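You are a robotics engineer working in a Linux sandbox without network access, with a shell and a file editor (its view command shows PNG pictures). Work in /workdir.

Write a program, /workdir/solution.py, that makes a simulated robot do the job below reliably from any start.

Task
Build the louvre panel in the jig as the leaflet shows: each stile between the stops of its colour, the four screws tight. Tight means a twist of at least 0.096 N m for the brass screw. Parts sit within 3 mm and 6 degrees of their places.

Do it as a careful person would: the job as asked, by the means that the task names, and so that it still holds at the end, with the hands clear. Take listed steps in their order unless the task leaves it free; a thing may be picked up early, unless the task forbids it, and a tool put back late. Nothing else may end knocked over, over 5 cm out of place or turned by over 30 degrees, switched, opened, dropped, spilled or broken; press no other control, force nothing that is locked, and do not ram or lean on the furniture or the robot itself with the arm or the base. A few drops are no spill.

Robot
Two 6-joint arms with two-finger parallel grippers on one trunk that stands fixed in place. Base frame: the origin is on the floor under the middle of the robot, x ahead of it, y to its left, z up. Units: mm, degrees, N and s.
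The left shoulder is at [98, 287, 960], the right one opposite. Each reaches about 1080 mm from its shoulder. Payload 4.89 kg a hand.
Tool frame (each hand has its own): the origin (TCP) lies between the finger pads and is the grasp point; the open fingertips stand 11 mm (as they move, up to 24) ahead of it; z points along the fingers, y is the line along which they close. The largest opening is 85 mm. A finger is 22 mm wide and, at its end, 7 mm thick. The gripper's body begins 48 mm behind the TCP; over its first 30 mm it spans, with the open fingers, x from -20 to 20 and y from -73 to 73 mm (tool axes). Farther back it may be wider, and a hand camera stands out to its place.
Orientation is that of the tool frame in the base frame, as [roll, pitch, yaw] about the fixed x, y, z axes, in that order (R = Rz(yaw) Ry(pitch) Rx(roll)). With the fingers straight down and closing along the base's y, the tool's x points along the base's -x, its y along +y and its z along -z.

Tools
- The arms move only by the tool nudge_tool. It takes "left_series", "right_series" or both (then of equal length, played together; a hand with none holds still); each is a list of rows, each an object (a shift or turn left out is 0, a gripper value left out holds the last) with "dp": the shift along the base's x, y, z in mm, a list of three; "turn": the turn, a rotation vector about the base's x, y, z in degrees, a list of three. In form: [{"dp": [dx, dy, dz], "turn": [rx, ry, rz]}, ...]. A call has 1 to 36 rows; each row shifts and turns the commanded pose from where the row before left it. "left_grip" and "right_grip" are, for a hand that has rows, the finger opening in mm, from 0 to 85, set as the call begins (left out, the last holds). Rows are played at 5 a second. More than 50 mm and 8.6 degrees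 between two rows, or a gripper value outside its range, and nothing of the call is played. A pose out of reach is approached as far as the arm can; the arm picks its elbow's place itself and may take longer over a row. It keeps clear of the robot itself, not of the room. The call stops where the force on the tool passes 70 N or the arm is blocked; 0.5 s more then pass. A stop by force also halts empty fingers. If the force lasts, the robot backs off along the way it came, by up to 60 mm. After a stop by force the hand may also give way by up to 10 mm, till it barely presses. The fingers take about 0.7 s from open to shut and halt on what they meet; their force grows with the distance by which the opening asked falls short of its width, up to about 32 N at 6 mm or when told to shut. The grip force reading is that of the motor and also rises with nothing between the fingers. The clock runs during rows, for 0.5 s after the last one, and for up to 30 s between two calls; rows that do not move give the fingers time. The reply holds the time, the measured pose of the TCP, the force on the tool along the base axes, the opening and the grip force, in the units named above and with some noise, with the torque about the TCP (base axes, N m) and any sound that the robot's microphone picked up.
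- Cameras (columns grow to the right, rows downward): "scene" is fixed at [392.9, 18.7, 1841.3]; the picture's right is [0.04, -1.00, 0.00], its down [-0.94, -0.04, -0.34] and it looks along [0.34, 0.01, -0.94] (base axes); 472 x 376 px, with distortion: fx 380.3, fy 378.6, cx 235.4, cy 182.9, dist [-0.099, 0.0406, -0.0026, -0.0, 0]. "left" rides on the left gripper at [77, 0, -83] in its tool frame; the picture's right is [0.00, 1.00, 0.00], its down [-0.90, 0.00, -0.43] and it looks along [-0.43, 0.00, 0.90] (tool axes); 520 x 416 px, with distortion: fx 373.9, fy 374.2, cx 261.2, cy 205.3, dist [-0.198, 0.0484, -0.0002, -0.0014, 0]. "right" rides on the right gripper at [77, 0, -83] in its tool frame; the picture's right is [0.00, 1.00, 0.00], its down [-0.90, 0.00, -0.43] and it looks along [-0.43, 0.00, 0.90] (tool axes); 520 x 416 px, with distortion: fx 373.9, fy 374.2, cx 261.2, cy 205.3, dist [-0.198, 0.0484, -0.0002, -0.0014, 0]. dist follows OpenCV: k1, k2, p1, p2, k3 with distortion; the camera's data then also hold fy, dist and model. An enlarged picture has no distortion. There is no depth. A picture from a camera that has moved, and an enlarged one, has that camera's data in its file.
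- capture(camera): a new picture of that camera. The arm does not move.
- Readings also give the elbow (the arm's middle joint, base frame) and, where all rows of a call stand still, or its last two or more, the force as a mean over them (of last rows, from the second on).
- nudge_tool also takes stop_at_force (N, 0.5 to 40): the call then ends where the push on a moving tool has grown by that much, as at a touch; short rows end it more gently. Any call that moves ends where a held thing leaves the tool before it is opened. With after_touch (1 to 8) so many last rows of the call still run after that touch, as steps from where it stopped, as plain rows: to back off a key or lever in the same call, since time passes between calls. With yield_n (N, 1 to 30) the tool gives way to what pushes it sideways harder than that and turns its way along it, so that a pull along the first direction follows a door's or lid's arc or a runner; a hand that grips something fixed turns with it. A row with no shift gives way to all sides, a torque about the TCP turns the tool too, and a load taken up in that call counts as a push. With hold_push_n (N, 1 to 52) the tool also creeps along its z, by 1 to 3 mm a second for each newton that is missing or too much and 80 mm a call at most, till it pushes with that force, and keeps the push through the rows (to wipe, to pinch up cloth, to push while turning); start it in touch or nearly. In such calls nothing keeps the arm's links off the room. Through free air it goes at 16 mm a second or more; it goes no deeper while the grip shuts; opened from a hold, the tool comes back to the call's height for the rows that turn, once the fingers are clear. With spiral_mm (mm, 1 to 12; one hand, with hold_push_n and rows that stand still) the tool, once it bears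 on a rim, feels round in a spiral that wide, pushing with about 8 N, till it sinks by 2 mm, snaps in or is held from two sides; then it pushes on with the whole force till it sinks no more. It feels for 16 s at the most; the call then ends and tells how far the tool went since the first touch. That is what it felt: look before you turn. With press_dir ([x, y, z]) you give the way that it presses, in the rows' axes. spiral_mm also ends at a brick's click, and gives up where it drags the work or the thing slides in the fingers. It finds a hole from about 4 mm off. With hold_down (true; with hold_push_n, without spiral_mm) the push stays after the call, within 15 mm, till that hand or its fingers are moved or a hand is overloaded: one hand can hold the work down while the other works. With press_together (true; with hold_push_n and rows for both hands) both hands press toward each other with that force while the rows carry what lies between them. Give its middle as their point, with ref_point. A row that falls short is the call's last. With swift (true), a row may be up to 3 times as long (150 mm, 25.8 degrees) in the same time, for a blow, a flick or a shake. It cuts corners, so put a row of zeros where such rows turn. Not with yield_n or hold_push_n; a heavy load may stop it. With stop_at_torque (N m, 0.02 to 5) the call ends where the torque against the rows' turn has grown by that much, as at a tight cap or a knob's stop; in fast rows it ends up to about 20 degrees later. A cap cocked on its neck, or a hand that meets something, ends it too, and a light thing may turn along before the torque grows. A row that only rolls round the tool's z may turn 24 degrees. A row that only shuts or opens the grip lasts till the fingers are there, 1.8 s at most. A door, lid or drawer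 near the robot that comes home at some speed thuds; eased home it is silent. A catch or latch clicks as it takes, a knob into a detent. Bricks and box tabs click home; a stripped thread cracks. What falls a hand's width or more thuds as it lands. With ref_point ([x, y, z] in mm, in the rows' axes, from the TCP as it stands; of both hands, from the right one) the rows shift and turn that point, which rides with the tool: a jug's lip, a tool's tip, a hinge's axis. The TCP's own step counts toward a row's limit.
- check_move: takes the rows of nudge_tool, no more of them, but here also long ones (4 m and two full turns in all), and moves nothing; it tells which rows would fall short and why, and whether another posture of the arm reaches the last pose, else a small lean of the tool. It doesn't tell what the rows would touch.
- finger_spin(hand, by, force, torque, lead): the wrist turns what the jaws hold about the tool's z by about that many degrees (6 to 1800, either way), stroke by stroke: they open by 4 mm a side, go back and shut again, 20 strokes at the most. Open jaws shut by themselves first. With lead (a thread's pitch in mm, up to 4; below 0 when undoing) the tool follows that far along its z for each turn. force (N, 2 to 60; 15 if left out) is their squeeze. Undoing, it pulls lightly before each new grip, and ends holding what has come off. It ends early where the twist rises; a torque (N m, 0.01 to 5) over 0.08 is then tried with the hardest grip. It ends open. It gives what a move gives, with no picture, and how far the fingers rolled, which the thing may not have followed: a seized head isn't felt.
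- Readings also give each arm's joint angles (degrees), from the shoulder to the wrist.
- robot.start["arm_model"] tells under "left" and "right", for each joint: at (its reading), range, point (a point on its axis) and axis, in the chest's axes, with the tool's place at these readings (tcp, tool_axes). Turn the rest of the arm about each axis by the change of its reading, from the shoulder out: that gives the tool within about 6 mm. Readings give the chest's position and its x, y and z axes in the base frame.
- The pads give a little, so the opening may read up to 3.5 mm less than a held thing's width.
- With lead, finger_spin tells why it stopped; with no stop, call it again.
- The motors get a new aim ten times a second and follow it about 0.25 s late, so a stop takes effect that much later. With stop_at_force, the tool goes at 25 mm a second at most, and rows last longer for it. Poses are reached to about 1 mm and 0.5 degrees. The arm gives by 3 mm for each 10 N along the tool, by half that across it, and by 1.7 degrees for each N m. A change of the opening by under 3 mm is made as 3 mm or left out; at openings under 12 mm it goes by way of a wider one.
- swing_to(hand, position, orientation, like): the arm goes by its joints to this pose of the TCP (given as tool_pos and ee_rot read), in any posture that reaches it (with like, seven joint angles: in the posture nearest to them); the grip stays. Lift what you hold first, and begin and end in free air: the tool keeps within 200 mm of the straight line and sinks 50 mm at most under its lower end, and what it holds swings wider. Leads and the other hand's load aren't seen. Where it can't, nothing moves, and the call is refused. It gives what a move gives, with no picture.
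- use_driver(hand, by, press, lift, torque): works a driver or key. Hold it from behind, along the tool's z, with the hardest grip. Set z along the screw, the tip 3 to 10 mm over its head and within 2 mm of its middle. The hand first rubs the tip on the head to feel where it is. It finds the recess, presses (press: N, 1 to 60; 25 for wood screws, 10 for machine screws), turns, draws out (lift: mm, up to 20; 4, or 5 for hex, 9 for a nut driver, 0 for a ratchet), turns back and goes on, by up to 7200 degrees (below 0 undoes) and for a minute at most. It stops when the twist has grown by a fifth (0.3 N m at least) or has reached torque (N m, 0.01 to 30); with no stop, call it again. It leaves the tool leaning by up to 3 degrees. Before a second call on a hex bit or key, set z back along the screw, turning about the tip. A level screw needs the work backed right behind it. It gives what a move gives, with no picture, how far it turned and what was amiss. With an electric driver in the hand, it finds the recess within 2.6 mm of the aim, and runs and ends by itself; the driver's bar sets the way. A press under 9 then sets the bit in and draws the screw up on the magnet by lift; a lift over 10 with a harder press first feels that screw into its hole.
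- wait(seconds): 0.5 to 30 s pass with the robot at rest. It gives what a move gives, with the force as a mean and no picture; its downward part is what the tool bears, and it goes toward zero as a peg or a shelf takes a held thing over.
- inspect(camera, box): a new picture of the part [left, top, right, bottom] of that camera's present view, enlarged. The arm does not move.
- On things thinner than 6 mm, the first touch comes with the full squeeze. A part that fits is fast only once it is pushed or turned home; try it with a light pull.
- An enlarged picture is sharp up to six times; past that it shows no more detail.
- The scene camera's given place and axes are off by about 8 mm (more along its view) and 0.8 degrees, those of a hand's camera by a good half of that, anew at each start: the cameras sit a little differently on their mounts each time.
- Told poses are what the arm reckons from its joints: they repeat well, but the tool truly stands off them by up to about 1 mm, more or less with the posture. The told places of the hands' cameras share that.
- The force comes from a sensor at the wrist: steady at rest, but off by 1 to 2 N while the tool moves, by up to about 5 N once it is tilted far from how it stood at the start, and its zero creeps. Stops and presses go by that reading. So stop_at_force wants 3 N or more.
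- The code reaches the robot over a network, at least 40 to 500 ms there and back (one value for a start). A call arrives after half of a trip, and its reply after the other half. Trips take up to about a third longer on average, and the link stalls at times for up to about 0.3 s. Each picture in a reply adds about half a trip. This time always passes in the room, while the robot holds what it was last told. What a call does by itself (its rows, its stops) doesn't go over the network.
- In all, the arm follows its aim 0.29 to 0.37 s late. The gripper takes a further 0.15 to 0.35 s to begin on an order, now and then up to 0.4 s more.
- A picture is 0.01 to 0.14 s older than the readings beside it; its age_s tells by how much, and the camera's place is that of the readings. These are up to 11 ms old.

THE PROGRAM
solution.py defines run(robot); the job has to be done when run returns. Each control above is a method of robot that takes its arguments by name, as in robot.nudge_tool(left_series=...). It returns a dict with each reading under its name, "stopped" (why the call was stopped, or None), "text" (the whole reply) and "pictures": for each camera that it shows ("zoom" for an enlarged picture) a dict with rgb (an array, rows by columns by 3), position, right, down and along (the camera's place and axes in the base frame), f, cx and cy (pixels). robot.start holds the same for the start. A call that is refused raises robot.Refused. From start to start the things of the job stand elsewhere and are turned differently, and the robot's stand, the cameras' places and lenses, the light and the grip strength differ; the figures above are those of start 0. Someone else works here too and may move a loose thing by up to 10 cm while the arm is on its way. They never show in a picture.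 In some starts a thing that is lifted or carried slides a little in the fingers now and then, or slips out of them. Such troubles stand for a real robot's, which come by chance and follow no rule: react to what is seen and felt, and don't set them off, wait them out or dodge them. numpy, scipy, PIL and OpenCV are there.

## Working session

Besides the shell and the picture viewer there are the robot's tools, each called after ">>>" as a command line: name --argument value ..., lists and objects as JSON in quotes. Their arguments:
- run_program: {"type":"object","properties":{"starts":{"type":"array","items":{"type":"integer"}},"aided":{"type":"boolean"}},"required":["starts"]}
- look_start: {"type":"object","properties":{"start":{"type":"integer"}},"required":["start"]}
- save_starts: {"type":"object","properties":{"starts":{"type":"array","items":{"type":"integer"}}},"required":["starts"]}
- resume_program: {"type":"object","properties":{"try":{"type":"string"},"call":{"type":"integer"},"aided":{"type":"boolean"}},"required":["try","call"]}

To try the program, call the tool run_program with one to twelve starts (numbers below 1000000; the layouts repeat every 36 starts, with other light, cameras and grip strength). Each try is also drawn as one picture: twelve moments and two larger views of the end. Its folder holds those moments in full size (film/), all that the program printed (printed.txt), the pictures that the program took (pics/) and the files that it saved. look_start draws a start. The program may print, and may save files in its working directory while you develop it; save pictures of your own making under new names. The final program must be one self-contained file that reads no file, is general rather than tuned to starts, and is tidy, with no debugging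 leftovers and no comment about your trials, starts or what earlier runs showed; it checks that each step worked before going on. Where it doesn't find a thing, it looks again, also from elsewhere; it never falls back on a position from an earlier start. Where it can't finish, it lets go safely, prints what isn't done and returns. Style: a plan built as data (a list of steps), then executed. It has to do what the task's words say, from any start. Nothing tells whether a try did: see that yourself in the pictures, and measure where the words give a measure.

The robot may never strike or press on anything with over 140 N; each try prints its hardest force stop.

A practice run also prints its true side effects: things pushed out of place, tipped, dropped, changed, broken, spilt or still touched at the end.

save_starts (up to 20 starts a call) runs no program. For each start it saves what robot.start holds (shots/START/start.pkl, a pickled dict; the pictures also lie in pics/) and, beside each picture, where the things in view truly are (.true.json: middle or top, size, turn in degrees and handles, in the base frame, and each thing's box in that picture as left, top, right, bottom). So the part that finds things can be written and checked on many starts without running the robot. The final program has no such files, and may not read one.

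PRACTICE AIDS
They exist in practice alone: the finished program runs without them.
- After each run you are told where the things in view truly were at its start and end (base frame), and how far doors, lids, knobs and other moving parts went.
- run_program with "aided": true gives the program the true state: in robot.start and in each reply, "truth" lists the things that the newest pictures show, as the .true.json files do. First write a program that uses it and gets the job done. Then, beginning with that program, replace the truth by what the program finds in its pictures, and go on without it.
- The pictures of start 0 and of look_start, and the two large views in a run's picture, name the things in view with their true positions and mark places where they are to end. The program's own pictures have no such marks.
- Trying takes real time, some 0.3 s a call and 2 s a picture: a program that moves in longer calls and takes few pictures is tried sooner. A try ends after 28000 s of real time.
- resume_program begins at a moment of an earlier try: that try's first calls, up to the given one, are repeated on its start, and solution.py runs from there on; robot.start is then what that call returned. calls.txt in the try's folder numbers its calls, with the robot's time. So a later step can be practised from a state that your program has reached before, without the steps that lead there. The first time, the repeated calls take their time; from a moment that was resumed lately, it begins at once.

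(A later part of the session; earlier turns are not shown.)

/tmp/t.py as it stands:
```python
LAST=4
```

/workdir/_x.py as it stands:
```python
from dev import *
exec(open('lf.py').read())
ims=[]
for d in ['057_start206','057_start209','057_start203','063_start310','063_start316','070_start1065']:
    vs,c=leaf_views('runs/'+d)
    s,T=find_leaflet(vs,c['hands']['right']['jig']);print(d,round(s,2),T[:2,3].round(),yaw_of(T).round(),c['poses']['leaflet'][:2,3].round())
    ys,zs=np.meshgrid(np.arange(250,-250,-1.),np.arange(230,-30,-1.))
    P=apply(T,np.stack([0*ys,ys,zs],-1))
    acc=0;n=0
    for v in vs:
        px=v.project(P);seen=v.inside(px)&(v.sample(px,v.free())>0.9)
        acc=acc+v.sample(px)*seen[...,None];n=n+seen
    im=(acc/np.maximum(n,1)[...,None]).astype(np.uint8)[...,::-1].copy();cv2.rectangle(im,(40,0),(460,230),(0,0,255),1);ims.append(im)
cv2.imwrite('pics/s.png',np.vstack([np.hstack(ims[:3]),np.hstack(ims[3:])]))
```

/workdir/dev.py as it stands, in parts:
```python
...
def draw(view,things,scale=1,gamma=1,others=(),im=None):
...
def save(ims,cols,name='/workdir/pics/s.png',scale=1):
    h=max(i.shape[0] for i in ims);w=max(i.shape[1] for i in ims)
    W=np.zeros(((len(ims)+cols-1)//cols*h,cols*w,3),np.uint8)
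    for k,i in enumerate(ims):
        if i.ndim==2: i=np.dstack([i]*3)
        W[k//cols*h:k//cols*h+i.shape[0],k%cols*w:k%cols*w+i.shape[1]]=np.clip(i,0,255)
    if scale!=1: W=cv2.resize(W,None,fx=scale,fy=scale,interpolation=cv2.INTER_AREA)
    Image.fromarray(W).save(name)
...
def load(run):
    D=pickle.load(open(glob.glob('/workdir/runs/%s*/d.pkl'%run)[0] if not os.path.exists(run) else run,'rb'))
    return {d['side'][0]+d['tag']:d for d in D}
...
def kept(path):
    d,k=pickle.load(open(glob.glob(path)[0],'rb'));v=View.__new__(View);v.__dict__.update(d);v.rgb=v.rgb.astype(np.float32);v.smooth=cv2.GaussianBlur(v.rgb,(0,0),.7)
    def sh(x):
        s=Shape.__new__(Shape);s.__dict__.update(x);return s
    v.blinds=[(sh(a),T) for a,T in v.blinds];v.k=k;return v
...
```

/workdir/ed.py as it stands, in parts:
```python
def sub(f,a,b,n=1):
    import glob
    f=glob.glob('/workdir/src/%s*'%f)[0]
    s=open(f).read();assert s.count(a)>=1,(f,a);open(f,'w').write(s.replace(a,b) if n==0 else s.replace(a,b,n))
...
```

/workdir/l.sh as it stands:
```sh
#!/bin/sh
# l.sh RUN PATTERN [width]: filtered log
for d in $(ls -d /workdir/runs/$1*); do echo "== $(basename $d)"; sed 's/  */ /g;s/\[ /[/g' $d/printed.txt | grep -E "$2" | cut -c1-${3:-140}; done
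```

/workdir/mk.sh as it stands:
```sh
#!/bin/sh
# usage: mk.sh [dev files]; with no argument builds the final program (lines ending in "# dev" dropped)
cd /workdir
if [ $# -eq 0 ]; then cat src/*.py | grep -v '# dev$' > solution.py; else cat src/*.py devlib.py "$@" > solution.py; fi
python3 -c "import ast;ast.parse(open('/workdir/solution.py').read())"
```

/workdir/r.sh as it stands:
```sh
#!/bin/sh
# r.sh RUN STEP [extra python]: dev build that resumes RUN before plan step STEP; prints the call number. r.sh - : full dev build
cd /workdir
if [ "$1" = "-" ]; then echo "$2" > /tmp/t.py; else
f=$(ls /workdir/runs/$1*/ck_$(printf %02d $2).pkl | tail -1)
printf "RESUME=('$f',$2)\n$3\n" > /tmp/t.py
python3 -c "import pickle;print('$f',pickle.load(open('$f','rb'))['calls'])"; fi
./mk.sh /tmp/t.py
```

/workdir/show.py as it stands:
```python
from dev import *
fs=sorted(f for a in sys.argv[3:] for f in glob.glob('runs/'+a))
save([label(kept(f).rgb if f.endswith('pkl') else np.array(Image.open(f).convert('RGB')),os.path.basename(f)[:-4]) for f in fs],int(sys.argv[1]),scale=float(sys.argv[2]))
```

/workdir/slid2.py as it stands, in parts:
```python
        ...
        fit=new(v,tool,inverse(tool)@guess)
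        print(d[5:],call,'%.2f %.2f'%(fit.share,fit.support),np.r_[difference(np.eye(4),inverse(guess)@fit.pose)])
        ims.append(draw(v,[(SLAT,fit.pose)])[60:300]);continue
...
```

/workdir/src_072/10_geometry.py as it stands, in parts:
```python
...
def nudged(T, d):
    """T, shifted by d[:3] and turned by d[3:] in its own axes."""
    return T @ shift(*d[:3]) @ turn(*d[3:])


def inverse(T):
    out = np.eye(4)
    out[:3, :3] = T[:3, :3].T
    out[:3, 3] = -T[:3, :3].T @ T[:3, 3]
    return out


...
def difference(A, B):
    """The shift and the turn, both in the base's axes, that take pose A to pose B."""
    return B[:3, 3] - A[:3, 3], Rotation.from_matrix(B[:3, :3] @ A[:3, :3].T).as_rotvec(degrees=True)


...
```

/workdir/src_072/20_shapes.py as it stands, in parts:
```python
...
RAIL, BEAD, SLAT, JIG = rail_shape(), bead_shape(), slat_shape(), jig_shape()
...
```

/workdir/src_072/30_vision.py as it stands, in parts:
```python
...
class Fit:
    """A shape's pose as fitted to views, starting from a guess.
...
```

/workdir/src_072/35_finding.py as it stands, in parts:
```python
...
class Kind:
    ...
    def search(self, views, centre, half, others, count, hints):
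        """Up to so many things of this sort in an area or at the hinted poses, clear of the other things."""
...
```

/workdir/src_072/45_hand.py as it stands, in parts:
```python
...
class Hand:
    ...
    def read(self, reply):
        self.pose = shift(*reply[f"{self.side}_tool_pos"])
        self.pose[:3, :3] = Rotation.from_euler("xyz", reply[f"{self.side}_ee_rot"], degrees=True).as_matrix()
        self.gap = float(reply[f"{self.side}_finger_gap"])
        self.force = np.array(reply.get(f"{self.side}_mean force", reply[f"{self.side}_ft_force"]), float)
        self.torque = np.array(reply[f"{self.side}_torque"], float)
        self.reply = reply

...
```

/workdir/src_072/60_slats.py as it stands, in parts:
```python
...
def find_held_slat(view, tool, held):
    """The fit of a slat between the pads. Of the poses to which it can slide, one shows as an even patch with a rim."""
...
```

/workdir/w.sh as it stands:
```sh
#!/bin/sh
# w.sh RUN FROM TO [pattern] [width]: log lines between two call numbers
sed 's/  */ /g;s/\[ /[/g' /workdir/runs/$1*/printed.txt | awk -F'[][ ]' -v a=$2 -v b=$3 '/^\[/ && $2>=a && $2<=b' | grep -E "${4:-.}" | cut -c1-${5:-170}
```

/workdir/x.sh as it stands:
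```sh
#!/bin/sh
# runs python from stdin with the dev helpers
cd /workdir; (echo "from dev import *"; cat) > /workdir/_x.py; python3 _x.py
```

View /workdir/pics/s.png

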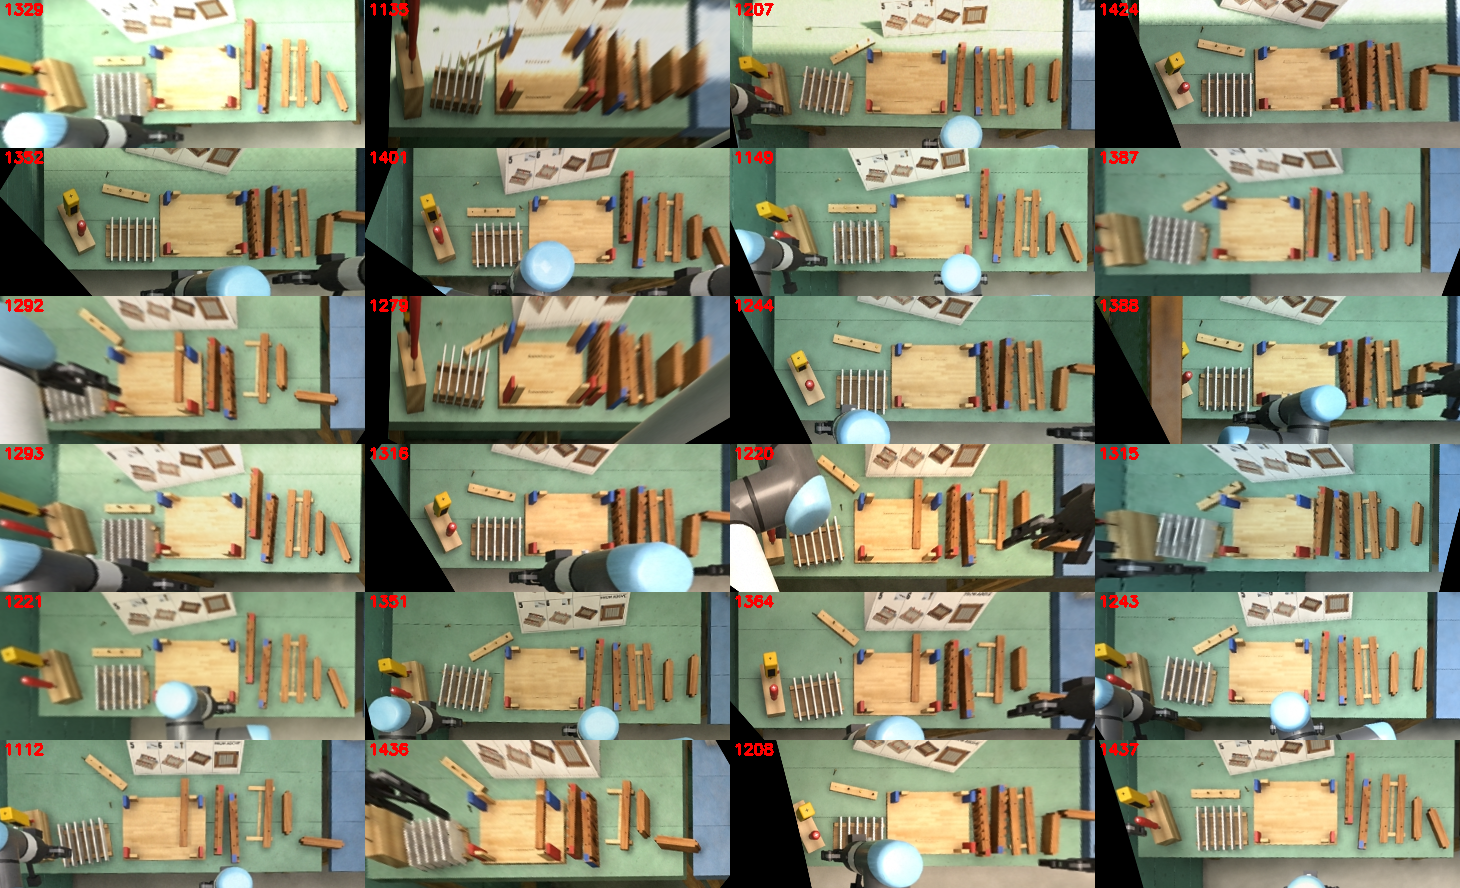

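```bash
cd /workdir; ./r.sh - "TRIES=4"
```

```text
(no output)
```

>>> run_program --starts '[1135,1207]' --aided true

```text
start 1135: the program ran to its end; ended at 1716 s after 884 calls; force stops 0; side effects: none; picture: runs/075_start1135/film.png
truly, at the start (base frame, mm): red-tipped stile middle [852.0, -211.0, 758.0], turned -4.0 degrees; louvre rail middle [824.0, -491.0, 758.0], turned -90.0 degrees; cover bead middle [837.0, -352.0, 754.0], turned 3.0 degrees; blue-tipped stile middle [836.0, -287.0, 758.0], turned 1.0 degrees; louvre rail middle [843.0, -590.0, 758.0], turned -93.0 degrees; cover bead middle [840.0, -414.0, 754.0], turned 3.0 degrees; louvre slat middle [795.0, 400.0, 767.0], turned 0.0 degrees; louvre slat middle [790.0, 369.0, 767.0], turned 0.0 degrees; louvre slat middle [786.0, 337.0, 767.0], turned 0.0 degrees; louvre slat middle [781.0, 305.0, 767.0], turned 0.0 degrees; louvre slat middle [777.0, 273.0, 767.0], turned 0.0 degrees; louvre slat middle [772.0, 242.0, 767.0], turned 0.0 degrees; brass screw middle [1044.0, 402.0, 743.0], turned 163.0 degrees; brass screw middle [946.0, 241.0, 756.0], turned -60.0 degrees; brass screw middle [971.0, 198.0, 756.0], turned -60.0 degrees; brass screw middle [996.0, 154.0, 756.0], turned -60.0 degrees
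truly, at the end (base frame, mm): red-tipped stile middle [738.0, 0.0, 770.0], turned -90.0 degrees; louvre rail middle [828.0, 119.0, 770.0], turned -90.0 degrees; cover bead middle [918.0, -1.0, 792.0], turned 90.0 degrees; blue-tipped stile middle [918.0, -1.0, 770.0], turned -90.0 degrees; louvre rail middle [828.0, -120.0, 770.0], turned 90.0 degrees; cover bead middle [739.0, 1.0, 792.0], turned -91.0 degrees; louvre slat middle [828.0, 16.0, 771.0], turned -90.0 degrees; louvre slat middle [828.0, 48.0, 771.0], turned -90.0 degrees; louvre slat middle [828.0, -80.0, 771.0], turned -90.0 degrees; louvre slat middle [828.0, -48.0, 771.0], turned -90.0 degrees; louvre slat middle [828.0, 80.0, 771.0], turned -90.0 degrees; louvre slat middle [828.0, -16.0, 771.0], turned -90.0 degrees; brass screw middle [733.0, -70.0, 788.0], turned -131.0 degrees; cross screwdriver middle [742.0, 507.0, 841.0], turned 10.0 degrees; electric cross screwdriver middle [823.0, 520.0, 899.0], turned 11.0 degrees; way bar (green end pushed in: it drives in; red: o middle [824.0, 516.0, 848.0], slid to 5.0 (shut -5.0, open 5.0)
truly, parts that move: way bar (green end pushed in: it drives in; red: o slides from -5 (shut) to 5 (open) mm: 5 at the start, 5 to 5 on the way, 5 at the end; electric cross screwdriver shaft turns from 0 (shut) to 360 (open) degrees: -1950.2 at the start, -7832.1 to -1950.2 on the way, -7832.1 at the end

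start 1207: the program ran to its end; ended at 1834 s after 881 calls; force stops 0; side effects: none; picture: runs/075_start1207/film.png
truly, at the start (base frame, mm): red-tipped stile middle [852.0, -211.0, 758.0], turned -4.0 degrees; louvre rail middle [824.0, -491.0, 758.0], turned -90.0 degrees; cover bead middle [837.0, -352.0, 754.0], turned 3.0 degrees; blue-tipped stile middle [836.0, -287.0, 758.0], turned 1.0 degrees; louvre rail middle [843.0, -590.0, 758.0], turned -93.0 degrees; cover bead middle [840.0, -414.0, 754.0], turned 3.0 degrees; louvre slat middle [795.0, 400.0, 767.0], turned 0.0 degrees; louvre slat middle [790.0, 369.0, 767.0], turned 0.0 degrees; louvre slat middle [786.0, 337.0, 767.0], turned 0.0 degrees; louvre slat middle [781.0, 305.0, 767.0], turned 0.0 degrees; louvre slat middle [777.0, 273.0, 767.0], turned 0.0 degrees; louvre slat middle [772.0, 242.0, 767.0], turned 0.0 degrees; brass screw middle [1044.0, 402.0, 743.0], turned 163.0 degrees; brass screw middle [946.0, 241.0, 756.0], turned -60.0 degrees; cross screwdriver middle [742.0, 507.0, 841.0], turned 10.0 degrees; electric cross screwdriver middle [823.0, 521.0, 899.0], turned 10.0 degrees
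truly, at the end (base frame, mm): red-tipped stile middle [738.0, 0.0, 770.0], turned -90.0 degrees; louvre rail middle [829.0, 120.0, 770.0], turned 90.0 degrees; cover bead middle [739.0, 1.0, 792.0], turned -90.0 degrees; blue-tipped stile middle [918.0, 0.0, 770.0], turned -90.0 degrees; louvre rail middle [828.0, -120.0, 770.0], turned 90.0 degrees; cover bead middle [917.0, 0.0, 792.0], turned 90.0 degrees; louvre slat middle [827.0, -80.0, 771.0], turned -90.0 degrees; louvre slat middle [828.0, -48.0, 771.0], turned -90.0 degrees; louvre slat middle [828.0, 16.0, 771.0], turned -90.0 degrees; louvre slat middle [828.0, 80.0, 771.0], turned -90.0 degrees; louvre slat middle [828.0, 48.0, 771.0], turned -90.0 degrees; louvre slat middle [828.0, -16.0, 771.0], turned -90.0 degrees; brass screw middle [733.0, -70.0, 788.0], turned 150.0 degrees; cross screwdriver middle [742.0, 507.0, 841.0], turned 10.0 degrees; electric cross screwdriver middle [822.0, 521.0, 899.0], turned 10.0 degrees; way bar (green end pushed in: it drives in; red: o middle [824.0, 516.0, 848.0], slid to 5.0 (shut -5.0, open 5.0)
truly, parts that move: way bar (green end pushed in: it drives in; red: o slides from -5 (shut) to 5 (open) mm: 5 at the start, 5 to 5 on the way, 5 at the end; electric cross screwdriver shaft turns from 0 (shut) to 360 (open) degrees: -1950.9 at the start, -7815.6 to -1950.9 on the way, -7815.6 at the end
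```

```bash
cd /workdir && ./mk.sh; ./l.sh 073 'TROUBLE|FAILED|ALL DONE|Trace|LEANT|HUNT|leaflet|calibrated' 150
```

```text
ls: cannot access '/workdir/runs/073*': No such file or directory
```

```bash
cd /workdir; cmp solution.py final_072.py && echo "solution.py == final_072.py"; diff -rq src src_072; ./l.sh 075 'TROUBLE|FAILED|ALL DONE|Trace|LEANT|HUNT|leaflet|calibrated' 150
```

```text
solution.py == final_072.py
== 075_start1135
[21 33] calibrated right <[5. 3.1 10.5] r[-0.7 -0.1 0.6]> <[828.7 -0.4 752. ] r[0. 0. 0.1]> 0.90
[39 66] calibrated left <[-2.5 0.3 2.3] r[-0.3 0. 1. ]> <[828. -0.3 752. ] r[0. 0. -0.]> 0.90
[46 81] leaflet 0.90 <[1039.8 -110.2 740. ] r[-0. 35. 4.]>
[884 1716] ALL DONE
== 075_start1207
[21 38] calibrated right <[1.5 1.7 -11.7] r[-0.2 -0.3 0.2]> <[827.8 -0.8 752. ] r[0. 0. 0.]> 0.92
[39 74] calibrated left <[-1.5 2.8 -0.6] r[0.5 0. 0. ]> <[827.9 -0.7 752. ] r[0. 0. -0.1]> 0.90
[46 90] leaflet 0.85 <[1038.9 -110.7 740. ] r[-0. 35. 4.]>
[217 456] TROUBLE slide in slat 1 the slat has shifted in the left hand None None
[275 578] TROUBLE slide in slat 2 the slat has shifted in the left hand None None
[330 697] TROUBLE slide in slat 3 the slat has shifted in the left hand None None
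[386 817] TROUBLE slide in slat 4 the slat has shifted in the left hand None None
[441 936] TROUBLE slide in slat 5 the slat has shifted in the left hand None None
[499 1060] TROUBLE slide in slat 6 the slat has shifted in the left hand None None
[881 1834] ALL DONE
```

```bash
cd /workdir && ./w.sh 075_start1207 195 285 'load|held|TROUB|gripped|taken|refit|slat' 170 | head -40; grep -v '# dev$' src/60*
```

```text
[196 414] refit blue stile 0.97 0.95 <[918.2 -0.9 770.2] r[-0. -0. 90.1]> [-0.17 -0.24 0.2 0.02 -0.01 -0.05]
[196 414] refit red stile 0.81 0.58 <[737.5 -0.5 770.3] r[-0. -0. -89.9]> [-0.37 -0.09 0.3 -0.01 0.02 -0.09]
[196 414] refit rail 2 0.98 0.96 <[828.1 -121.1 768.3] r[-0. -0. 0.1]> [1.16 -1.3 -0.45 0.08 0.15 0.11]
[201 425] refit slat 1 1.00 1.00 <[781.7 305.1 766.7] r[-1.1 -0.1 171.7]> [0.64 -0.26 -0.12 -1.9 0.28 -0.04]
[201 425] grasp slat 1 1.22 7.00 17.00 <[60.2 -0. 25.1] r[180. 30. -0.]>
[205 432] refit slat 1 0.98 0.97 <[781.6 304.7 767. ] r[0.2 0. 171.8]> [-0.04 -0.05 0.04 -0.2 0.03 0.07]
[208 439] gripped 7.20 [2.06 -2.01 -1.74] [-0.15 0.58 1.32 0. 0. -0.07]
[211 443] weight slat 1 0.61 0.09
[217 456] TROUBLE slide in slat 1 the slat has shifted in the left hand None None
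[231 486] taken over 7.20 [-0.54 0.04 0. ] [-0.03 0.07 0.07] [0.13 0.3 -0.13 -0.21 0.07 -0.13]
[243 512] slat at -0.15 0.25 12 <[0. 0.5 53.7] r[0.1 -0.2 0. ]>
[254 536] refit blue stile 0.94 0.89 <[918.3 -0.6 770.3] r[0. -0. 90.1]> [0.13 0.26 0.28 0.02 0.02 -0.05]
[254 536] refit red stile 0.83 0.67 <[737.5 -0.4 770.3] r[0. -0. -90.]> [0.03 0.12 0.33 -0.01 -0. -0.05]
[254 536] MISS slat 1 [1. 0.54 0.53 0.43] [0. 0.83 -0.81 0. 1.44 -1.36]
[255 538] DONE 7 slide in slat 1 tries 1 cpu 27.39
[259 548] refit slat 2 1.00 1.00 <[777.2 272.9 766.5] r[0.4 -0. 171.8]> [0.54 0.27 -0.04 0.01 -0. 0.01]
[259 548] grasp slat 2 1.22 7.00 17.00 <[60.2 -0. 25.1] r[180. 30. -0.]>
[263 555] refit slat 2 1.00 1.00 <[777.3 273.2 767.1] r[0.3 -0. 171.7]> [0.12 0.2 0.06 -0.34 0.08 -0.02]
[266 562] gripped 6.70 [1.53 -2.06 -1.78] [0.27 0.1 1.32 -0.14 0.22 0.25]
[269 566] weight slat 2 0.55 0.03
[275 578] TROUBLE slide in slat 2 the slat has shifted in the left hand None None


# ---------------------------------------------------------------- slats
# The grooves slope so that only the right hand can follow them; the left one fetches the slats for it.

GROOVE_SEARCH = [(0.6 * dx - 0.15, 0.7 * dy + 0.25) for dx, dy in WIDE_SEARCH]  # the grooves leave under 1 mm of play


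def slat_grasps(T):
    """Options near one end of a slat: by its faces where it stands on edge, by its edges where it lies flat."""
    if abs(T[2, 2]) > 0.7:  # the hand leans off the middle to leave room for the other, the more so with its camera inward
        options = bar_grasps(SLAT, T, (20, 13), (-52, -60, -68), (30, 24, 38), 30)
        inward = bar_grasps(SLAT, T, (20, 13), (-60, -68), (38, 46))
    else:
        options = inward = bar_grasps(SLAT, T, (), (-52, -44, -60, -68), range(-24, 41, 8), 8)
    return options + [(cost + 1, width, grasp @ turn(z=180)) for cost, width, grasp in inward]


def pick_slat(shop, name):
    hand, slack = shop.left, (1.5, 2, 1, 1, 0.3, 1)
    T = shop.locate(hand, name, shop.survey_supplies)
    choice = choose_grasp(hand, name, slat_grasps(T), (), 50.0)
    if choice is not None:
        return take(hand, name, choice, slack, 50.0)
    level = turn(x=-np.degrees(np.arctan2(T[2, 1], T[2, 2])))  # a slat that leans comes upright between the closing fingers
    options = [(cost, np.abs(level[:3, 1]) @ SLAT.size, grasp) for cost, _, grasp in slat_grasps(T @ level)]
    choice = choose_grasp(hand, name, options, (), 50.0, T @ level) if T[2, 2] > 0.55 else None
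    if choice is None:
        push_along(hand, name)
        raise Trouble(f"the {name} lies too close to something")
    take(hand, name, (7.0, choice[1], level @ choice[2]), slack, 50.0)
    hand.load = SLAT, hand.load[1] @ level


def find_held_slat(view, tool, held):
    """The fit of a slat between the pads. Of the poses to which it can slide, one shows as an even patch with a rim."""
    slides = np.array([shift(x, 0, z + 18) for x in range(-16, 17, 2) for z in range(-16, 17, 2)])
    swings = np.array([turn(y=swing) @ shift(z=-18) for swing in np.arange(-18, 18.1, 1.2)])
    poses = (tool @ slides[:, None] @ swings @ held).reshape(-1, 4, 4)
    eye, pinched, along = apply(inverse(tool @ held), view.pose[:3, 3]), np.abs(held[1, :3]).round(), np.array([1, 0, 0])
    across = 2.2 * unit(np.cross(along, eye))
    face, rim = pinched * np.sign(eye) * SLAT.size / 2, np.sign(across) * SLAT.size / 2
    ends = [[face + s * x * along + k * rim * (1 - pinched) for x in (86.5, 82, 60)]
            for s in (-1, 1) for k in np.linspace(-0.8, 0.8, 7)]
    sides = [x * along + s * np.array([rim + across, rim - across, 0 * rim]) for s in (-1, 1) for x in range(-75, 76, 15)]
    pixels = view.project(spread_out(poses, np.reshape(ends + sides, (-1, 3))))
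    outer, inner, deep = np.moveaxis(view.sample(pixels).reshape(len(poses), -1, 3, 3), 2, 0)
    seen = view.sample(pixels, view.free()).reshape(len(poses), -1, 3).min(2)
    merits = np.linalg.norm(inner - outer, axis=2) ** 0.5 - np.linalg.norm(inner - deep, axis=2) ** 0.5
    best = poses[np.argmax(np.sum(merits * seen, 1) / (seen.sum(1) + 1))]
    return Fit(SLAT, best, [view], (*(2.5 - 2.2 * pinched), *(0.5 + 1.5 * pinched)))


def watch_load(hand, far, yaw, tilt):
    """The other hand's view of the slat in this hand, and the slat's pose in it."""
    guess = hand.pose @ hand.load[1]
    view = hand.other.look_at(guess[:3, 3], far, yaw, tilt, (0, 15, -15, 30, -30), grip=50.0)
    view.blinds.append((gripper_shape(hand.gap), hand.pose))
    fit = find_held_slat(view, hand.pose, hand.load[1])
    if fit.share < 0.55:
        raise Trouble(f"the slat has shifted in the {hand.side} hand")
    view.blinds.append((SLAT, fit.pose))
    return view, fit.pose


def meeting(shop):
    """Where over the jig to pass the slat on, and its pose in the left hand for that."""
    left, right = shop.left, shop.right
    helds = [T for T in (left.load[1] @ half for half in HALF_TURNS) if inverse(T)[0, 3] > 0]
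    options = [(right.jig @ flat(x, y, 125, yaw) @ turn(x=roll), held)
               for x, y in ((-20, -20), (-50, 20)) for yaw in (90, 70, 110, 180, 0)
               for roll in range(-45, 46, 15) for held in helds]
    places, helds = (np.array(part) for part in zip(*options))
    costs = np.arange(len(options)) * 0.02 + shop.world.qualms(places)
    for hand, poses in ((left, places @ np.linalg.inv(helds)), (right, places @ FINGERS_DOWN)):
        costs += hand.price(poses, 50.0) + 10 * (1 + poses[:, 2, 2]) ** 2
    for yaw in (-6, 6):  # the right hand must get there even if the slat is held askew
        costs += right.price(places @ flat(-30, 0, 55, yaw) @ FINGERS_DOWN, 22.0, rise=0.0) / 2
    return options[costs.argmin()]


def hand_over(shop, depth):
    """Passes the slat from the left hand to the right one, which grips it so deep."""
    left, right = shop.left, shop.right
    shop.park(right)
    place, held = meeting(shop)
    left.load = SLAT, held
    shop.world.snags.append(place)  # so that a new try meets elsewhere
    left.travel(place @ inverse(held))
    _, slat = watch_load(left, 210, (yaw_of(place) - 25) % 180 - 45, 45)
    left.load = SLAT, inverse(left.pose) @ slat
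    grasps = np.array([grasp_pose(7, 19 - depth, offset, 0, 0) for offset in range(-20, -57, -6)])
    pass_on(left, 7.0, grasps[np.minimum(right.room(slat @ grasps, 22.0, skip=("other load",)), 5).argmax()])


def slide_down(hand, length, force):
    """Goes along the grooves by whole steps of the arm. Tells whether it met something."""
    steps = int(round(length / np.sqrt(2)))
    marks = [*range(2, abs(steps), 2), abs(steps)]
    return hand.play([moved(hand.aim, np.sign(steps) * k * np.array([0, 1, -1])) for k in marks], stop_at_force=force)


def sight_slat(shop):
    """Brings the slat's pose in the right hand up to date; the left camera sees its face, and so how it has slid.

    Tells how far across the grooves the right camera sees the panel off its known place."""
    hand = shop.right
    view, seen = watch_load(hand, 230, -90, 45)
    guess = hand.pose @ hand.load[1]
    (x, _, z), (_, pitch, _) = difference(np.eye(4), inverse(guess) @ inverse(panel_offset(shop, view)) @ seen)
    hand.load = SLAT, nudged(hand.load[1], (x, 0, z, 0, pitch, 0))
    return panel_offset(shop, hand.look())[:3, 3] @ guess[:3, 1]


def enter_slat(shop, place):
    """Slides the slat into its grooves as far as the fingers can follow, and lets go. Tells how far it has yet to go."""
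    hand = shop.right

    def short():
        return (inverse(seat) @ hand.pose @ hand.load[1])[2, 3]

    shop.park(shop.left)
    hand.travel(place @ shift(z=66) @ inverse(hand.load[1]))
    for dx, dy in GROOVE_SEARCH:
        seat = place @ shift(y=sight_slat(shop))
        goals = np.array([seat @ shift(dx, dy, z) @ inverse(hand.load[1]) for z in range(12, 55)])
        stop = 12 + np.argmax(np.r_[hand.room(goals[:16], 11.0) > 0.5, True])
        hand.line(goals[-1], 6)
        hand.settle(goals[-1])
        slide_down(hand, short() - stop, 4.0)
        left_to_go = short()
        if left_to_go < 30.5:
            hand.release(11)
            slide_down(hand, -18, 15.0)
            return left_to_go
        slide_down(hand, left_to_go - 54, 15.0)
    raise Trouble("the slat does not enter its grooves")


def push_slat(shop, place, out):
    """Pushes a slat that stands out by so much to the ends of its grooves, with the shut fingertips."""
    hand, push = shop.right, place @ shift(y=4) @ grasp_pose(0, 19, -10, 0, 0)
    hand.travel(push @ shift(z=-out - 8), 0.0)
    slide_down(hand, out + 9, 5.0)
    hand.line(hand.aim @ shift(z=-50), 15)


def slat_in_grooves(shop, name, place):
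    """Looks for a slat in the grooves. Tells how far its ends are off their places, or None if there is none."""
    world = shop.world
    shop.park(shop.left)
    view = view_panel(shop, min(apply(inverse(shop.right.jig), place[:3, 3])[1] - 45, 0) + (0, -20, 20)[shop.tries % 3])
    fits = [Fit(SLAT, place @ shift(z=out), [view], (2, 0.5, 5, 1, 2, 0.3), world.things(skip=(name,)))
            for out in (0, 10, 20, 30)]
    fit = max(fits, key=lambda fit: fit.share - 0.1 * (fit is not fits[0]))
    edge = view.sample(view.project(apply(fit.pose, [(x, 0, 18.7) for x in range(-70, 71, 5)]))[None])
    if fit.share < 0.55 or hues(edge)["white"].mean() < 0.5 or abs((inverse(place) @ fit.pose)[1, 3]) > 2.5:
        return None
    world.put(name, SLAT, fit.pose)
    return miss_of(fit.pose, place, 80)


def lay_on_rail(shop, name):
    """Sets a slat down on one of the rails, from where it can be taken with a new grip."""
    world, hand = shop.world, shop.left if shop.left.held else shop.right
    R = upright(FINGERS_DOWN @ hand.load[1])
    rests = [above(world.poses[rail], 18 + abs(SLAT.size @ R[:3, 2]) / 2) for rail in ("rail 1", "rail 2")]
    shop.park(hand.other)
    set_down(hand, [rest @ turn(z=yaw) @ inverse(R) for rest in rests for yaw in (0, 180)])
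    world.lost[name] = world.poses[name]


def fit_slat(shop, name, y, depth):
    def place():
        return between_stiles(shop, y, 19) @ turn(x=45)

    if shop.tries in (4, 8) and name in (shop.left.held, shop.right.held):
        lay_on_rail(shop, name)
    held = name in (shop.left.held, shop.right.held)
    miss = slat_in_grooves(shop, name, place()) if shop.tries and not held else None
    if miss is not None:
        push_slat(shop, place(), np.linalg.norm(miss, axis=1).max())
    else:
        if not held:
            shop.park(shop.right)
            pick_slat(shop, name)
        if shop.right.held != name:
            hand_over(shop, depth)
        out = enter_slat(shop, place())
        shop.world.lost[name] = place()
        push_slat(shop, place(), out)
    miss = slat_in_grooves(shop, name, place())
    if miss is None or miss[:, 2].max() > 1.8 or np.linalg.norm(miss, axis=1).max() > 3.5:
        raise Trouble("the slat is not home")
    shop.seated.add(name)
```

```bash
cd /workdir && grep -n "keep(\|note(" src/60* | cut -c1-170; ./w.sh 075_start1207 195 520 'watch' 130; ls runs/075_start1207 | grep -i 'watch\|held' | head -8; python3 show.py 3 0.9 '075_start1207/v0217*' '075_start1207/v022[0-9]_w*' '075_start1207/v0275*'
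```

```text
60:    keep("watch", view, T=fit.pose)  # dev
61:    note("watch", fit.share, fit.support, np.r_[difference(np.eye(4), inverse(guess) @ fit.pose)])  # dev
81:    note("meeting", costs.min(), options[costs.argmin()][0])  # dev
115:    note("sight", np.array([x, z, pitch]))  # dev
134:        note("slat at", dx, dy, stop, (inverse(seat) @ hand.pose @ hand.load[1]))  # dev
137:        note("slid", left_to_go, hand.force, hand.torque)  # dev
151:    note("pushed", (inverse(push) @ hand.pose)[:3, 3], hand.force)  # dev
163:    note("MISS", name, np.array([fit.share for fit in fits]), miss_of(fit.pose, place, 80).ravel())  # dev
[216 456] watch 0.51 0.45 [0.53 -0.05 13.53 -0.01 -0.09 -0.01]
[225 473] watch 1.00 1.00 [-0.14 -0.02 -1.35 -0.41 -0.11 0.08]
[239 507] watch 1.00 0.99 [-0.16 -0.06 1.88 0. 0.03 -0.06]
[274 578] watch 0.49 0.43 [0.64 -0.03 12.65 -0.03 0.27 0.06]
[283 595] watch 1.00 1.00 [0.6 -0.08 -0.01 -0.55 0.45 0. ]
[295 627] watch 0.99 0.96 [-0.05 -0.03 1.13 0.01 -0.11 -0.07]
[329 697] watch 0.45 0.42 [0.6 0. 12.92 -0.02 0.03 0. ]
[338 714] watch 0.98 0.83 [-0.18 -0.1 -0.51 -0.56 0.14 -0.06]
[351 748] watch 0.96 0.90 [-0.17 -0.04 1.57 -0. -0.29 -0.07]
[385 817] watch 0.48 0.45 [-0.54 -0.05 13.87 0.02 0.28 -0.02]
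[394 834] watch 1.00 1.00 [-1.27 -0.06 -0.13 -0.52 -0.34 0.15]
[406 866] watch 0.99 0.97 [0.42 -0.06 1.18 0.04 0.14 0.02]
[440 936] watch 0.50 0.44 [0.16 -0.05 12.49 -0.05 -0.3 -0.07]
[449 953] watch 0.99 0.99 [-0.08 -0.09 -0.04 -0.53 0.16 -0.05]
[463 988] watch 1.00 1.00 [0.22 -0.03 1.1 0.06 -0.16 0.01]
[498 1060] watch 0.49 0.44 [1.66 -0.05 12.69 -0.03 0.42 -0.09]
[507 1078] watch 0.92 0.24 [6.67 -0.04 0.12 -0.51 -0.08 0.03]
[519 1110] watch 0.99 0.96 [-5.66 0.04 0.71 0.02 0.02 0.05]
v0216_watch_19.pkl
v0225_watch_20.pkl
v0239_watch_21.pkl
v0274_watch_25.pkl
v0283_watch_26.pkl
v0295_watch_27.pkl
v0329_watch_31.pkl
v0338_watch_32.pkl
```

View /workdir/pics/s.png

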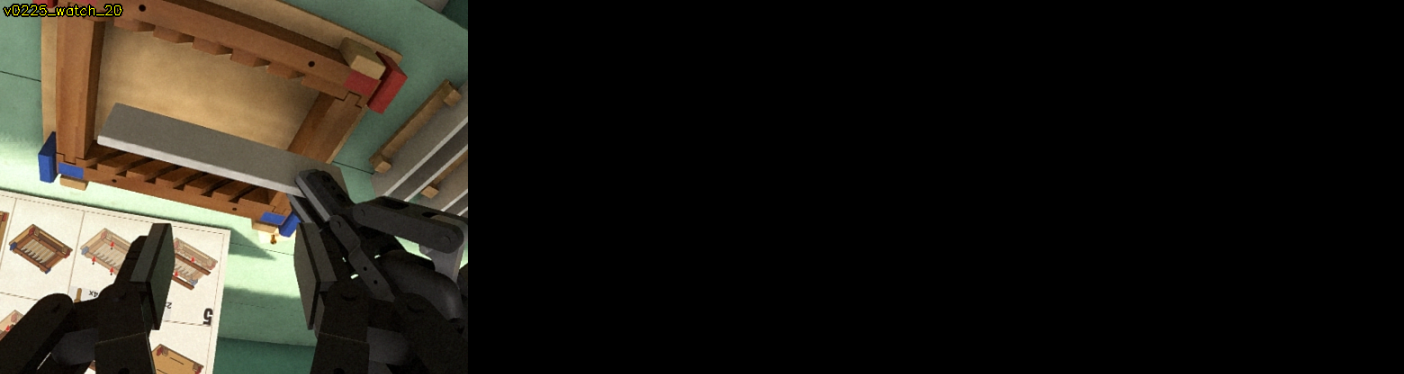

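```bash
cd /workdir; python3 show.py 3 0.95 '075_start1207/v0216*' '075_start1207/v0498*' '075_start1207/v0507*'; grep -n "def draw\|def kept\|def save" -A8 dev.py | cut -c1-170; for r in 068 069 070 075; do grep -h '\] watch' runs/${r}_*/printed.txt; done | awk '{n++; if($4<0.55)a++; else if($4<0.75)b++} END{print n,a,b}'; grep -c "shifted in the" runs/07[02]_*/printed.txt | grep -v ':0'
```

```text
5:def draw(view,things,scale=1,gamma=1,others=(),im=None):
6-    if im is None:
7-        im=cv2.resize((255*np.clip(view.rgb/255,0,1)**gamma).astype(np.uint8),None,fx=scale,fy=scale,interpolation=cv2.INTER_CUBIC)
8-    for shape,T in things:
9-        m,h=shape.pieces(apply(inverse(T),view.pose[:3,3]));m=apply(T,m);h=h@T[:3,:3].T
10-        if not len(m): continue
11-        k=view.sees(m,[o for o in others if o[1] is not T],shape)
12-        for a,b in zip(view.project((m-.5*h)[k]),view.project((m+.5*h)[k])):
13-            cv2.line(im,tuple(np.round(((a+.5)*scale-.5)*16).astype(int)),tuple(np.round(((b+.5)*scale-.5)*16).astype(int)),(0,255,255),1,cv2.LINE_AA,4)
--
15:def save(ims,cols,name='/workdir/pics/s.png',scale=1):
16-    h=max(i.shape[0] for i in ims);w=max(i.shape[1] for i in ims)
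17-    W=np.zeros(((len(ims)+cols-1)//cols*h,cols*w,3),np.uint8)
18-    for k,i in enumerate(ims):
19-        if i.ndim==2: i=np.dstack([i]*3)
20-        W[k//cols*h:k//cols*h+i.shape[0],k%cols*w:k%cols*w+i.shape[1]]=np.clip(i,0,255)
21-    if scale!=1: W=cv2.resize(W,None,fx=scale,fy=scale,interpolation=cv2.INTER_AREA)
22-    Image.fromarray(W).save(name)
23-def label(im,t):
--
78:def kept(path):
79-    d,k=pickle.load(open(glob.glob(path)[0],'rb'));v=View.__new__(View);v.__dict__.update(d);v.rgb=v.rgb.astype(np.float32);v.smooth=cv2.GaussianBlur(v.rgb,(0,0),.7)
80-    def sh(x):
81-        s=Shape.__new__(Shape);s.__dict__.update(x);return s
82-    v.blinds=[(sh(a),T) for a,T in v.blinds];v.k=k;return v
83-def note(*a): print(*a)
84-def keep(*a,**k): pass
85-def pic(path):
86-    path=glob.glob(path)[0];j=json.load(open(path[:-4]+'.json'));j['rgb']=np.array(Image.open(path).convert('RGB'));return j
534 8 12
```

View /workdir/pics/s.png

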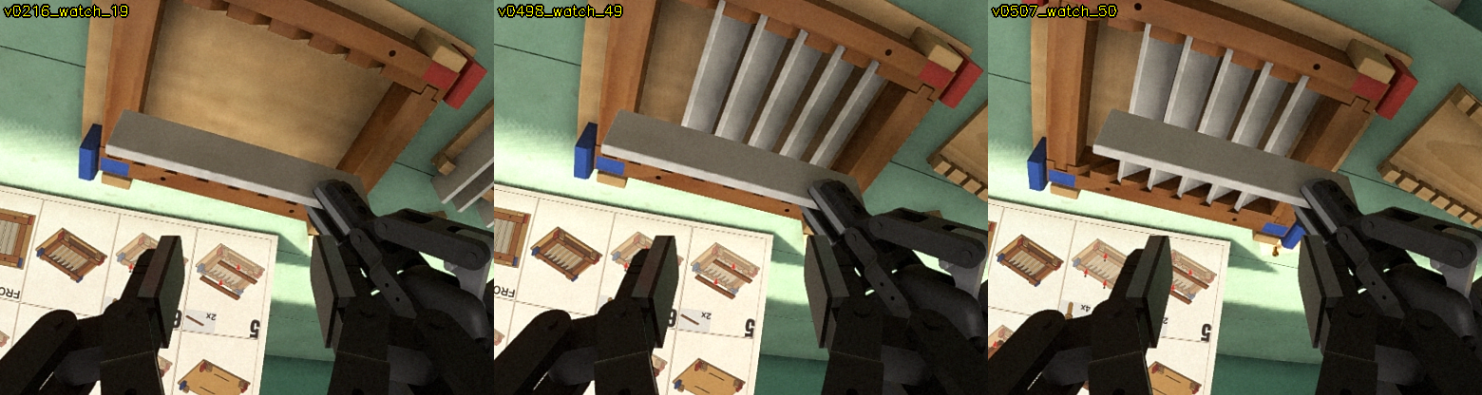

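```bash
cd /workdir && ./x.sh <<'E'
import re,multiprocessing as mp
items=[]
for r in ('068','069','070','075'):
    for d in sorted(glob.glob('runs/%s_*'%r)):
        for m in re.finditer(r'^\[(\d+) \d+\] watch (\S+) (\S+) \[(.*?)\]',open(d+'/printed.txt').read(),re.M):
            fs=glob.glob(d+'/v%04d_watch*'%int(m[1]))
            if fs: items.append((fs[0],float(m[2]),float(m[3]),np.array(m[4].split(),float)))
def f(it):
    p,sh,su,dd=it;v=kept(p);T=v.k['T'];guess=T@inverse(nudged(np.eye(4),dd));tool=v.blinds[-1][1]
    pinched=np.abs((inverse(tool)@guess)[1,:3]).round()
    fit=Fit(SLAT,guess,[v],(*(2.5-2.2*pinched),*(0.5+1.5*pinched)))
    return p,sh,su,dd,fit.share,fit.support,np.r_[difference(np.eye(4),inverse(guess)@fit.pose)],fit.pose
with mp.get_context('fork').Pool(2) as P: R=P.map(f,items,8)
pickle.dump(R,open('/tmp/watch.pkl','wb'))
print(len(R))
for p,sh,su,dd,s2,u2,d2,_ in R:
    if np.abs(dd-d2)[[0,2,4]].max()>1.2 or sh<0.75:
        print(p[5:-4].replace('_start','/').replace('_watch','')[:14],'%.2f %.2f'%(sh,su),dd[[0,2,4]].round(1),'| %.2f %.2f'%(s2,u2),d2[[0,2,4]].round(1),'%+.2f'%(s2+u2-sh-su))
E
```

```text
534
068/1028/v0318 0.93 0.49 [-1.7  0.3  0.1] | 0.93 0.52 [-0.4  0.3  0.1] +0.03
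068/1035/v0297 0.83 0.56 [ 1.1  1.6 -0. ] | 0.78 0.26 [-1.2  1.6  0. ] -0.34
068/1035/v0345 0.74 0.58 [0.6 1.8 0. ] | 0.72 0.58 [0.5 1.7 0. ] -0.02
068/1035/v0409 0.71 0.41 [ 1.   0.8 -0. ] | 0.71 0.41 [ 1.   0.8 -0. ] +0.01
068/1035/v0524 1.00 1.00 [-3.  -3.9  3.9] | 0.39 0.31 [-2.7 -1.7  1.7] -1.30
068/1039/v0546 0.29 0.18 [22.1 -1.6  0.5] | 0.58 0.50 [-0.6 -0.   0. ] +0.61
068/1039/v0555 0.25 0.11 [-2.9 -0.8 -0.7] | 0.37 0.35 [ 0.5 -0.  -0. ] +0.36
068/1039/v0564 0.69 0.42 [-2.2 -3.9 -1.2] | 0.27 0.23 [-0.9 -0.   0. ] -0.61
068/1041/v0620 0.97 0.89 [-0.8 -4.7 -4. ] | 0.51 0.50 [-1.5  2.1  0.5] -0.85
069/1044/v0538 0.98 0.93 [ 2.5 -4.5 -6.2] | 0.42 0.41 [2.3 1.2 0.1] -1.07
069/1045/v0276 0.62 0.60 [1.9 1.8 0.4] | 0.62 0.60 [1.8 1.7 0.3] -0.00
069/1045/v0431 0.74 0.70 [1.5 1.8 0.1] | 0.69 0.65 [1.4 1.7 0.1] -0.09
069/1046/v0301 1.00 1.00 [ 2.  -4.7 -5.5] | 0.41 0.37 [ 1.4 -1.8  0.2] -1.21
069/1047/v0295 0.95 0.86 [ 2.2 -7.5 -0.4] | 0.37 0.31 [ 2.3  0.  -0.1] -1.13
069/1048/v0305 0.97 0.87 [ 1.1 -3.3 -4.8] | 0.93 0.28 [-1.1 -3.4 -4.5] -0.63
069/1051/v0304 0.99 0.99 [ 1.8 -4.3 -3.8] | 0.37 0.32 [ 1.5 -2.6  0.1] -1.29
069/1051/v0399 0.98 0.98 [ 1.8 -5.2 -4.8] | 0.44 0.42 [ 1.3 -3.4 -0.2] -1.10
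070/1061/v0439 0.74 0.70 [-1.   0.3 -0.1] | 0.74 0.70 [-0.9  0.3 -0.1] -0.00
070/1061/v0492 0.71 0.67 [-0.6  0.5  0. ] | 0.71 0.67 [-0.6  0.5  0. ] -0.00
070/1063/v0254 1.00 1.00 [-2.7 -6.9  6.6] | 0.28 0.24 [-1.6 -1.6  2. ] -1.48
070/1063/v0397 1.00 1.00 [-2.1 -5.   4.1] | 0.41 0.37 [-1.7 -0.7  0.6] -1.22
070/1065/v0342 0.61 0.51 [ 1.6  8.3 -0.2] | 0.94 0.85 [ 1.5  1.7 -0.2] +0.68
070/1065/v0354 0.92 0.51 [ -2.9 -11.5   6.1] | 0.19 0.16 [-2.6 -2.5 -1.1] -1.08
070/1065/v0390 0.59 0.51 [ 1.8  8.  -0.3] | 0.96 0.86 [ 1.5  1.1 -0.2] +0.72
070/1065/v0405 1.00 1.00 [-0.8 -7.3  0.2] | 0.36 0.16 [-0.8 -0.8 -0.5] -1.47
070/1065/v0443 0.62 0.56 [ 1.7  8.6 -0.4] | 0.83 0.78 [ 1.6  1.7 -0.3] +0.44
070/1065/v0458 1.00 1.00 [-1.7 -7.7  0.2] | 0.49 0.32 [-1.5  1.8  0.5] -1.19
070/1065/v0495 0.62 0.55 [ 1.4  8.2 -0.2] | 0.96 0.74 [ 1.2  1.4 -0.2] +0.53
070/1065/v0507 1.00 1.00 [-1.3 -6.8  0.3] | 0.33 0.26 [-1.1  1.6 -2.3] -1.41
075/1135/v0355 0.64 0.58 [1.4 1.8 0.1] | 0.61 0.54 [1.3 1.7 0.1] -0.07
075/1135/v0454 0.92 0.65 [-5.6  0.4 -0.2] | 0.98 0.95 [ 0.1  0.2 -0.1] +0.35
075/1135/v0468 0.77 0.52 [ 5.3 -0.2  0.6] | 0.73 0.08 [-0.2 -0.1  0.6] -0.48
075/1207/v0216 0.51 0.45 [ 0.5 13.5 -0.1] | 1.00 1.00 [ 0.3 -0.   0.1] +1.04
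075/1207/v0274 0.49 0.43 [ 0.6 12.6  0.3] | 0.98 0.98 [0.6 0.3 0.1] +1.04
075/1207/v0329 0.45 0.42 [ 0.6 12.9  0. ] | 0.98 0.95 [ 0.5  0.4 -0.1] +1.06
075/1207/v0385 0.48 0.45 [-0.5 13.9  0.3] | 0.99 0.99 [-0.6 -0.3  0.1] +1.04
075/1207/v0440 0.50 0.44 [ 0.2 12.5 -0.3] | 1.00 1.00 [ 0.1 -0.3  0.3] +1.06
075/1207/v0498 0.49 0.44 [ 1.7 12.7  0.4] | 1.00 1.00 [1.6 0.  0.1] +1.07
075/1207/v0507 0.92 0.24 [ 6.7  0.1 -0.1] | 0.94 0.75 [ 0.6 -0.   0.1] +0.53
075/1207/v0519 0.99 0.96 [-5.7  0.7  0. ] | 0.86 0.12 [-0.6  0.7 -0. ] -0.97
```

```bash
cd /workdir && python3 - <<'E'
from ed import *
sub('60','''    return Fit(SLAT, best, [view], (*(2.5 - 2.2 * pinched), *(0.5 + 1.5 * pinched)))
''','''    slid, still = (Fit(SLAT, T, [view], (*(2.5 - 2.2 * pinched), *(0.5 + 1.5 * pinched))) for T in (best, tool @ held))
    return still if still.share + still.support > slid.share + slid.support + 0.2 else slid
''')
E
./x.sh <<'E'
import multiprocessing as mp,re
R=pickle.load(open('/tmp/watch.pkl','rb'))
new=find_held_slat
src=open('src_072/60_slats.py').read();exec(re.search(r'def find_held_slat.*?\n\n\n',src,re.S)[0]);old=find_held_slat
def f(r):
    p,dd=r[0],r[3];v=kept(p);guess=v.k['T']@inverse(nudged(np.eye(4),dd));tool=v.blinds[-1][1]
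    a,b=(g(v,tool,inverse(tool)@guess) for g in (old,new))
    return p,[(round(x.share,2),round(x.support,2),np.r_[difference(np.eye(4),inverse(guess)@x.pose)][[0,2,4]].round(1),x.pose) for x in (a,b)]
with mp.get_context('fork').Pool(2) as P: Q=P.map(f,R,8)
ims=[]
for p,(a,b) in Q:
    if a[:2]!=b[:2]:
        print(p[5:25],float(a[0]),float(a[1]),a[2],'->',float(b[0]),float(b[1]),b[2])
        if len(ims)<8 and not re.search('1207/v0(274|329|385|440|498)',p): ims.append(draw(kept(p),[(SLAT,b[3])],1)[40:290,50:430])
print('low',sum(b[0]<0.55 for _,(a,b) in Q),'was',sum(a[0]<0.55 for _,(a,b) in Q))
save(ims,4)
E
```

```text
070_start1065/v0342_ 0.61 0.52 [ 1.6  8.3 -0.2] -> 0.94 0.85 [ 1.5  1.7 -0.2]
070_start1065/v0390_ 0.58 0.51 [ 1.8  8.  -0.3] -> 0.96 0.86 [ 1.5  1.1 -0.2]
070_start1065/v0443_ 0.62 0.56 [ 1.7  8.6 -0.4] -> 0.83 0.78 [ 1.6  1.7 -0.3]
070_start1065/v0495_ 0.62 0.56 [ 1.4  8.3 -0.2] -> 0.96 0.74 [ 1.2  1.4 -0.2]
075_start1135/v0454_ 0.92 0.65 [-5.6  0.4 -0.2] -> 0.98 0.95 [ 0.1  0.2 -0.1]
075_start1207/v0216_ 0.5 0.45 [ 0.5 13.5 -0.1] -> 1.0 1.0 [ 0.3 -0.   0.1]
075_start1207/v0274_ 0.49 0.43 [ 0.6 12.7  0.3] -> 0.98 0.98 [0.6 0.3 0.1]
075_start1207/v0329_ 0.44 0.42 [ 0.6 12.9 -0.1] -> 0.98 0.95 [ 0.5  0.4 -0.1]
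075_start1207/v0385_ 0.48 0.45 [-0.5 13.9  0.3] -> 0.99 0.99 [-0.6 -0.3  0.1]
075_start1207/v0440_ 0.51 0.45 [ 0.2 12.5 -0.3] -> 1.0 1.0 [ 0.1 -0.3  0.3]
075_start1207/v0498_ 0.49 0.44 [ 1.7 12.7  0.4] -> 1.0 1.0 [1.6 0.  0.1]
low 0 was 6
```

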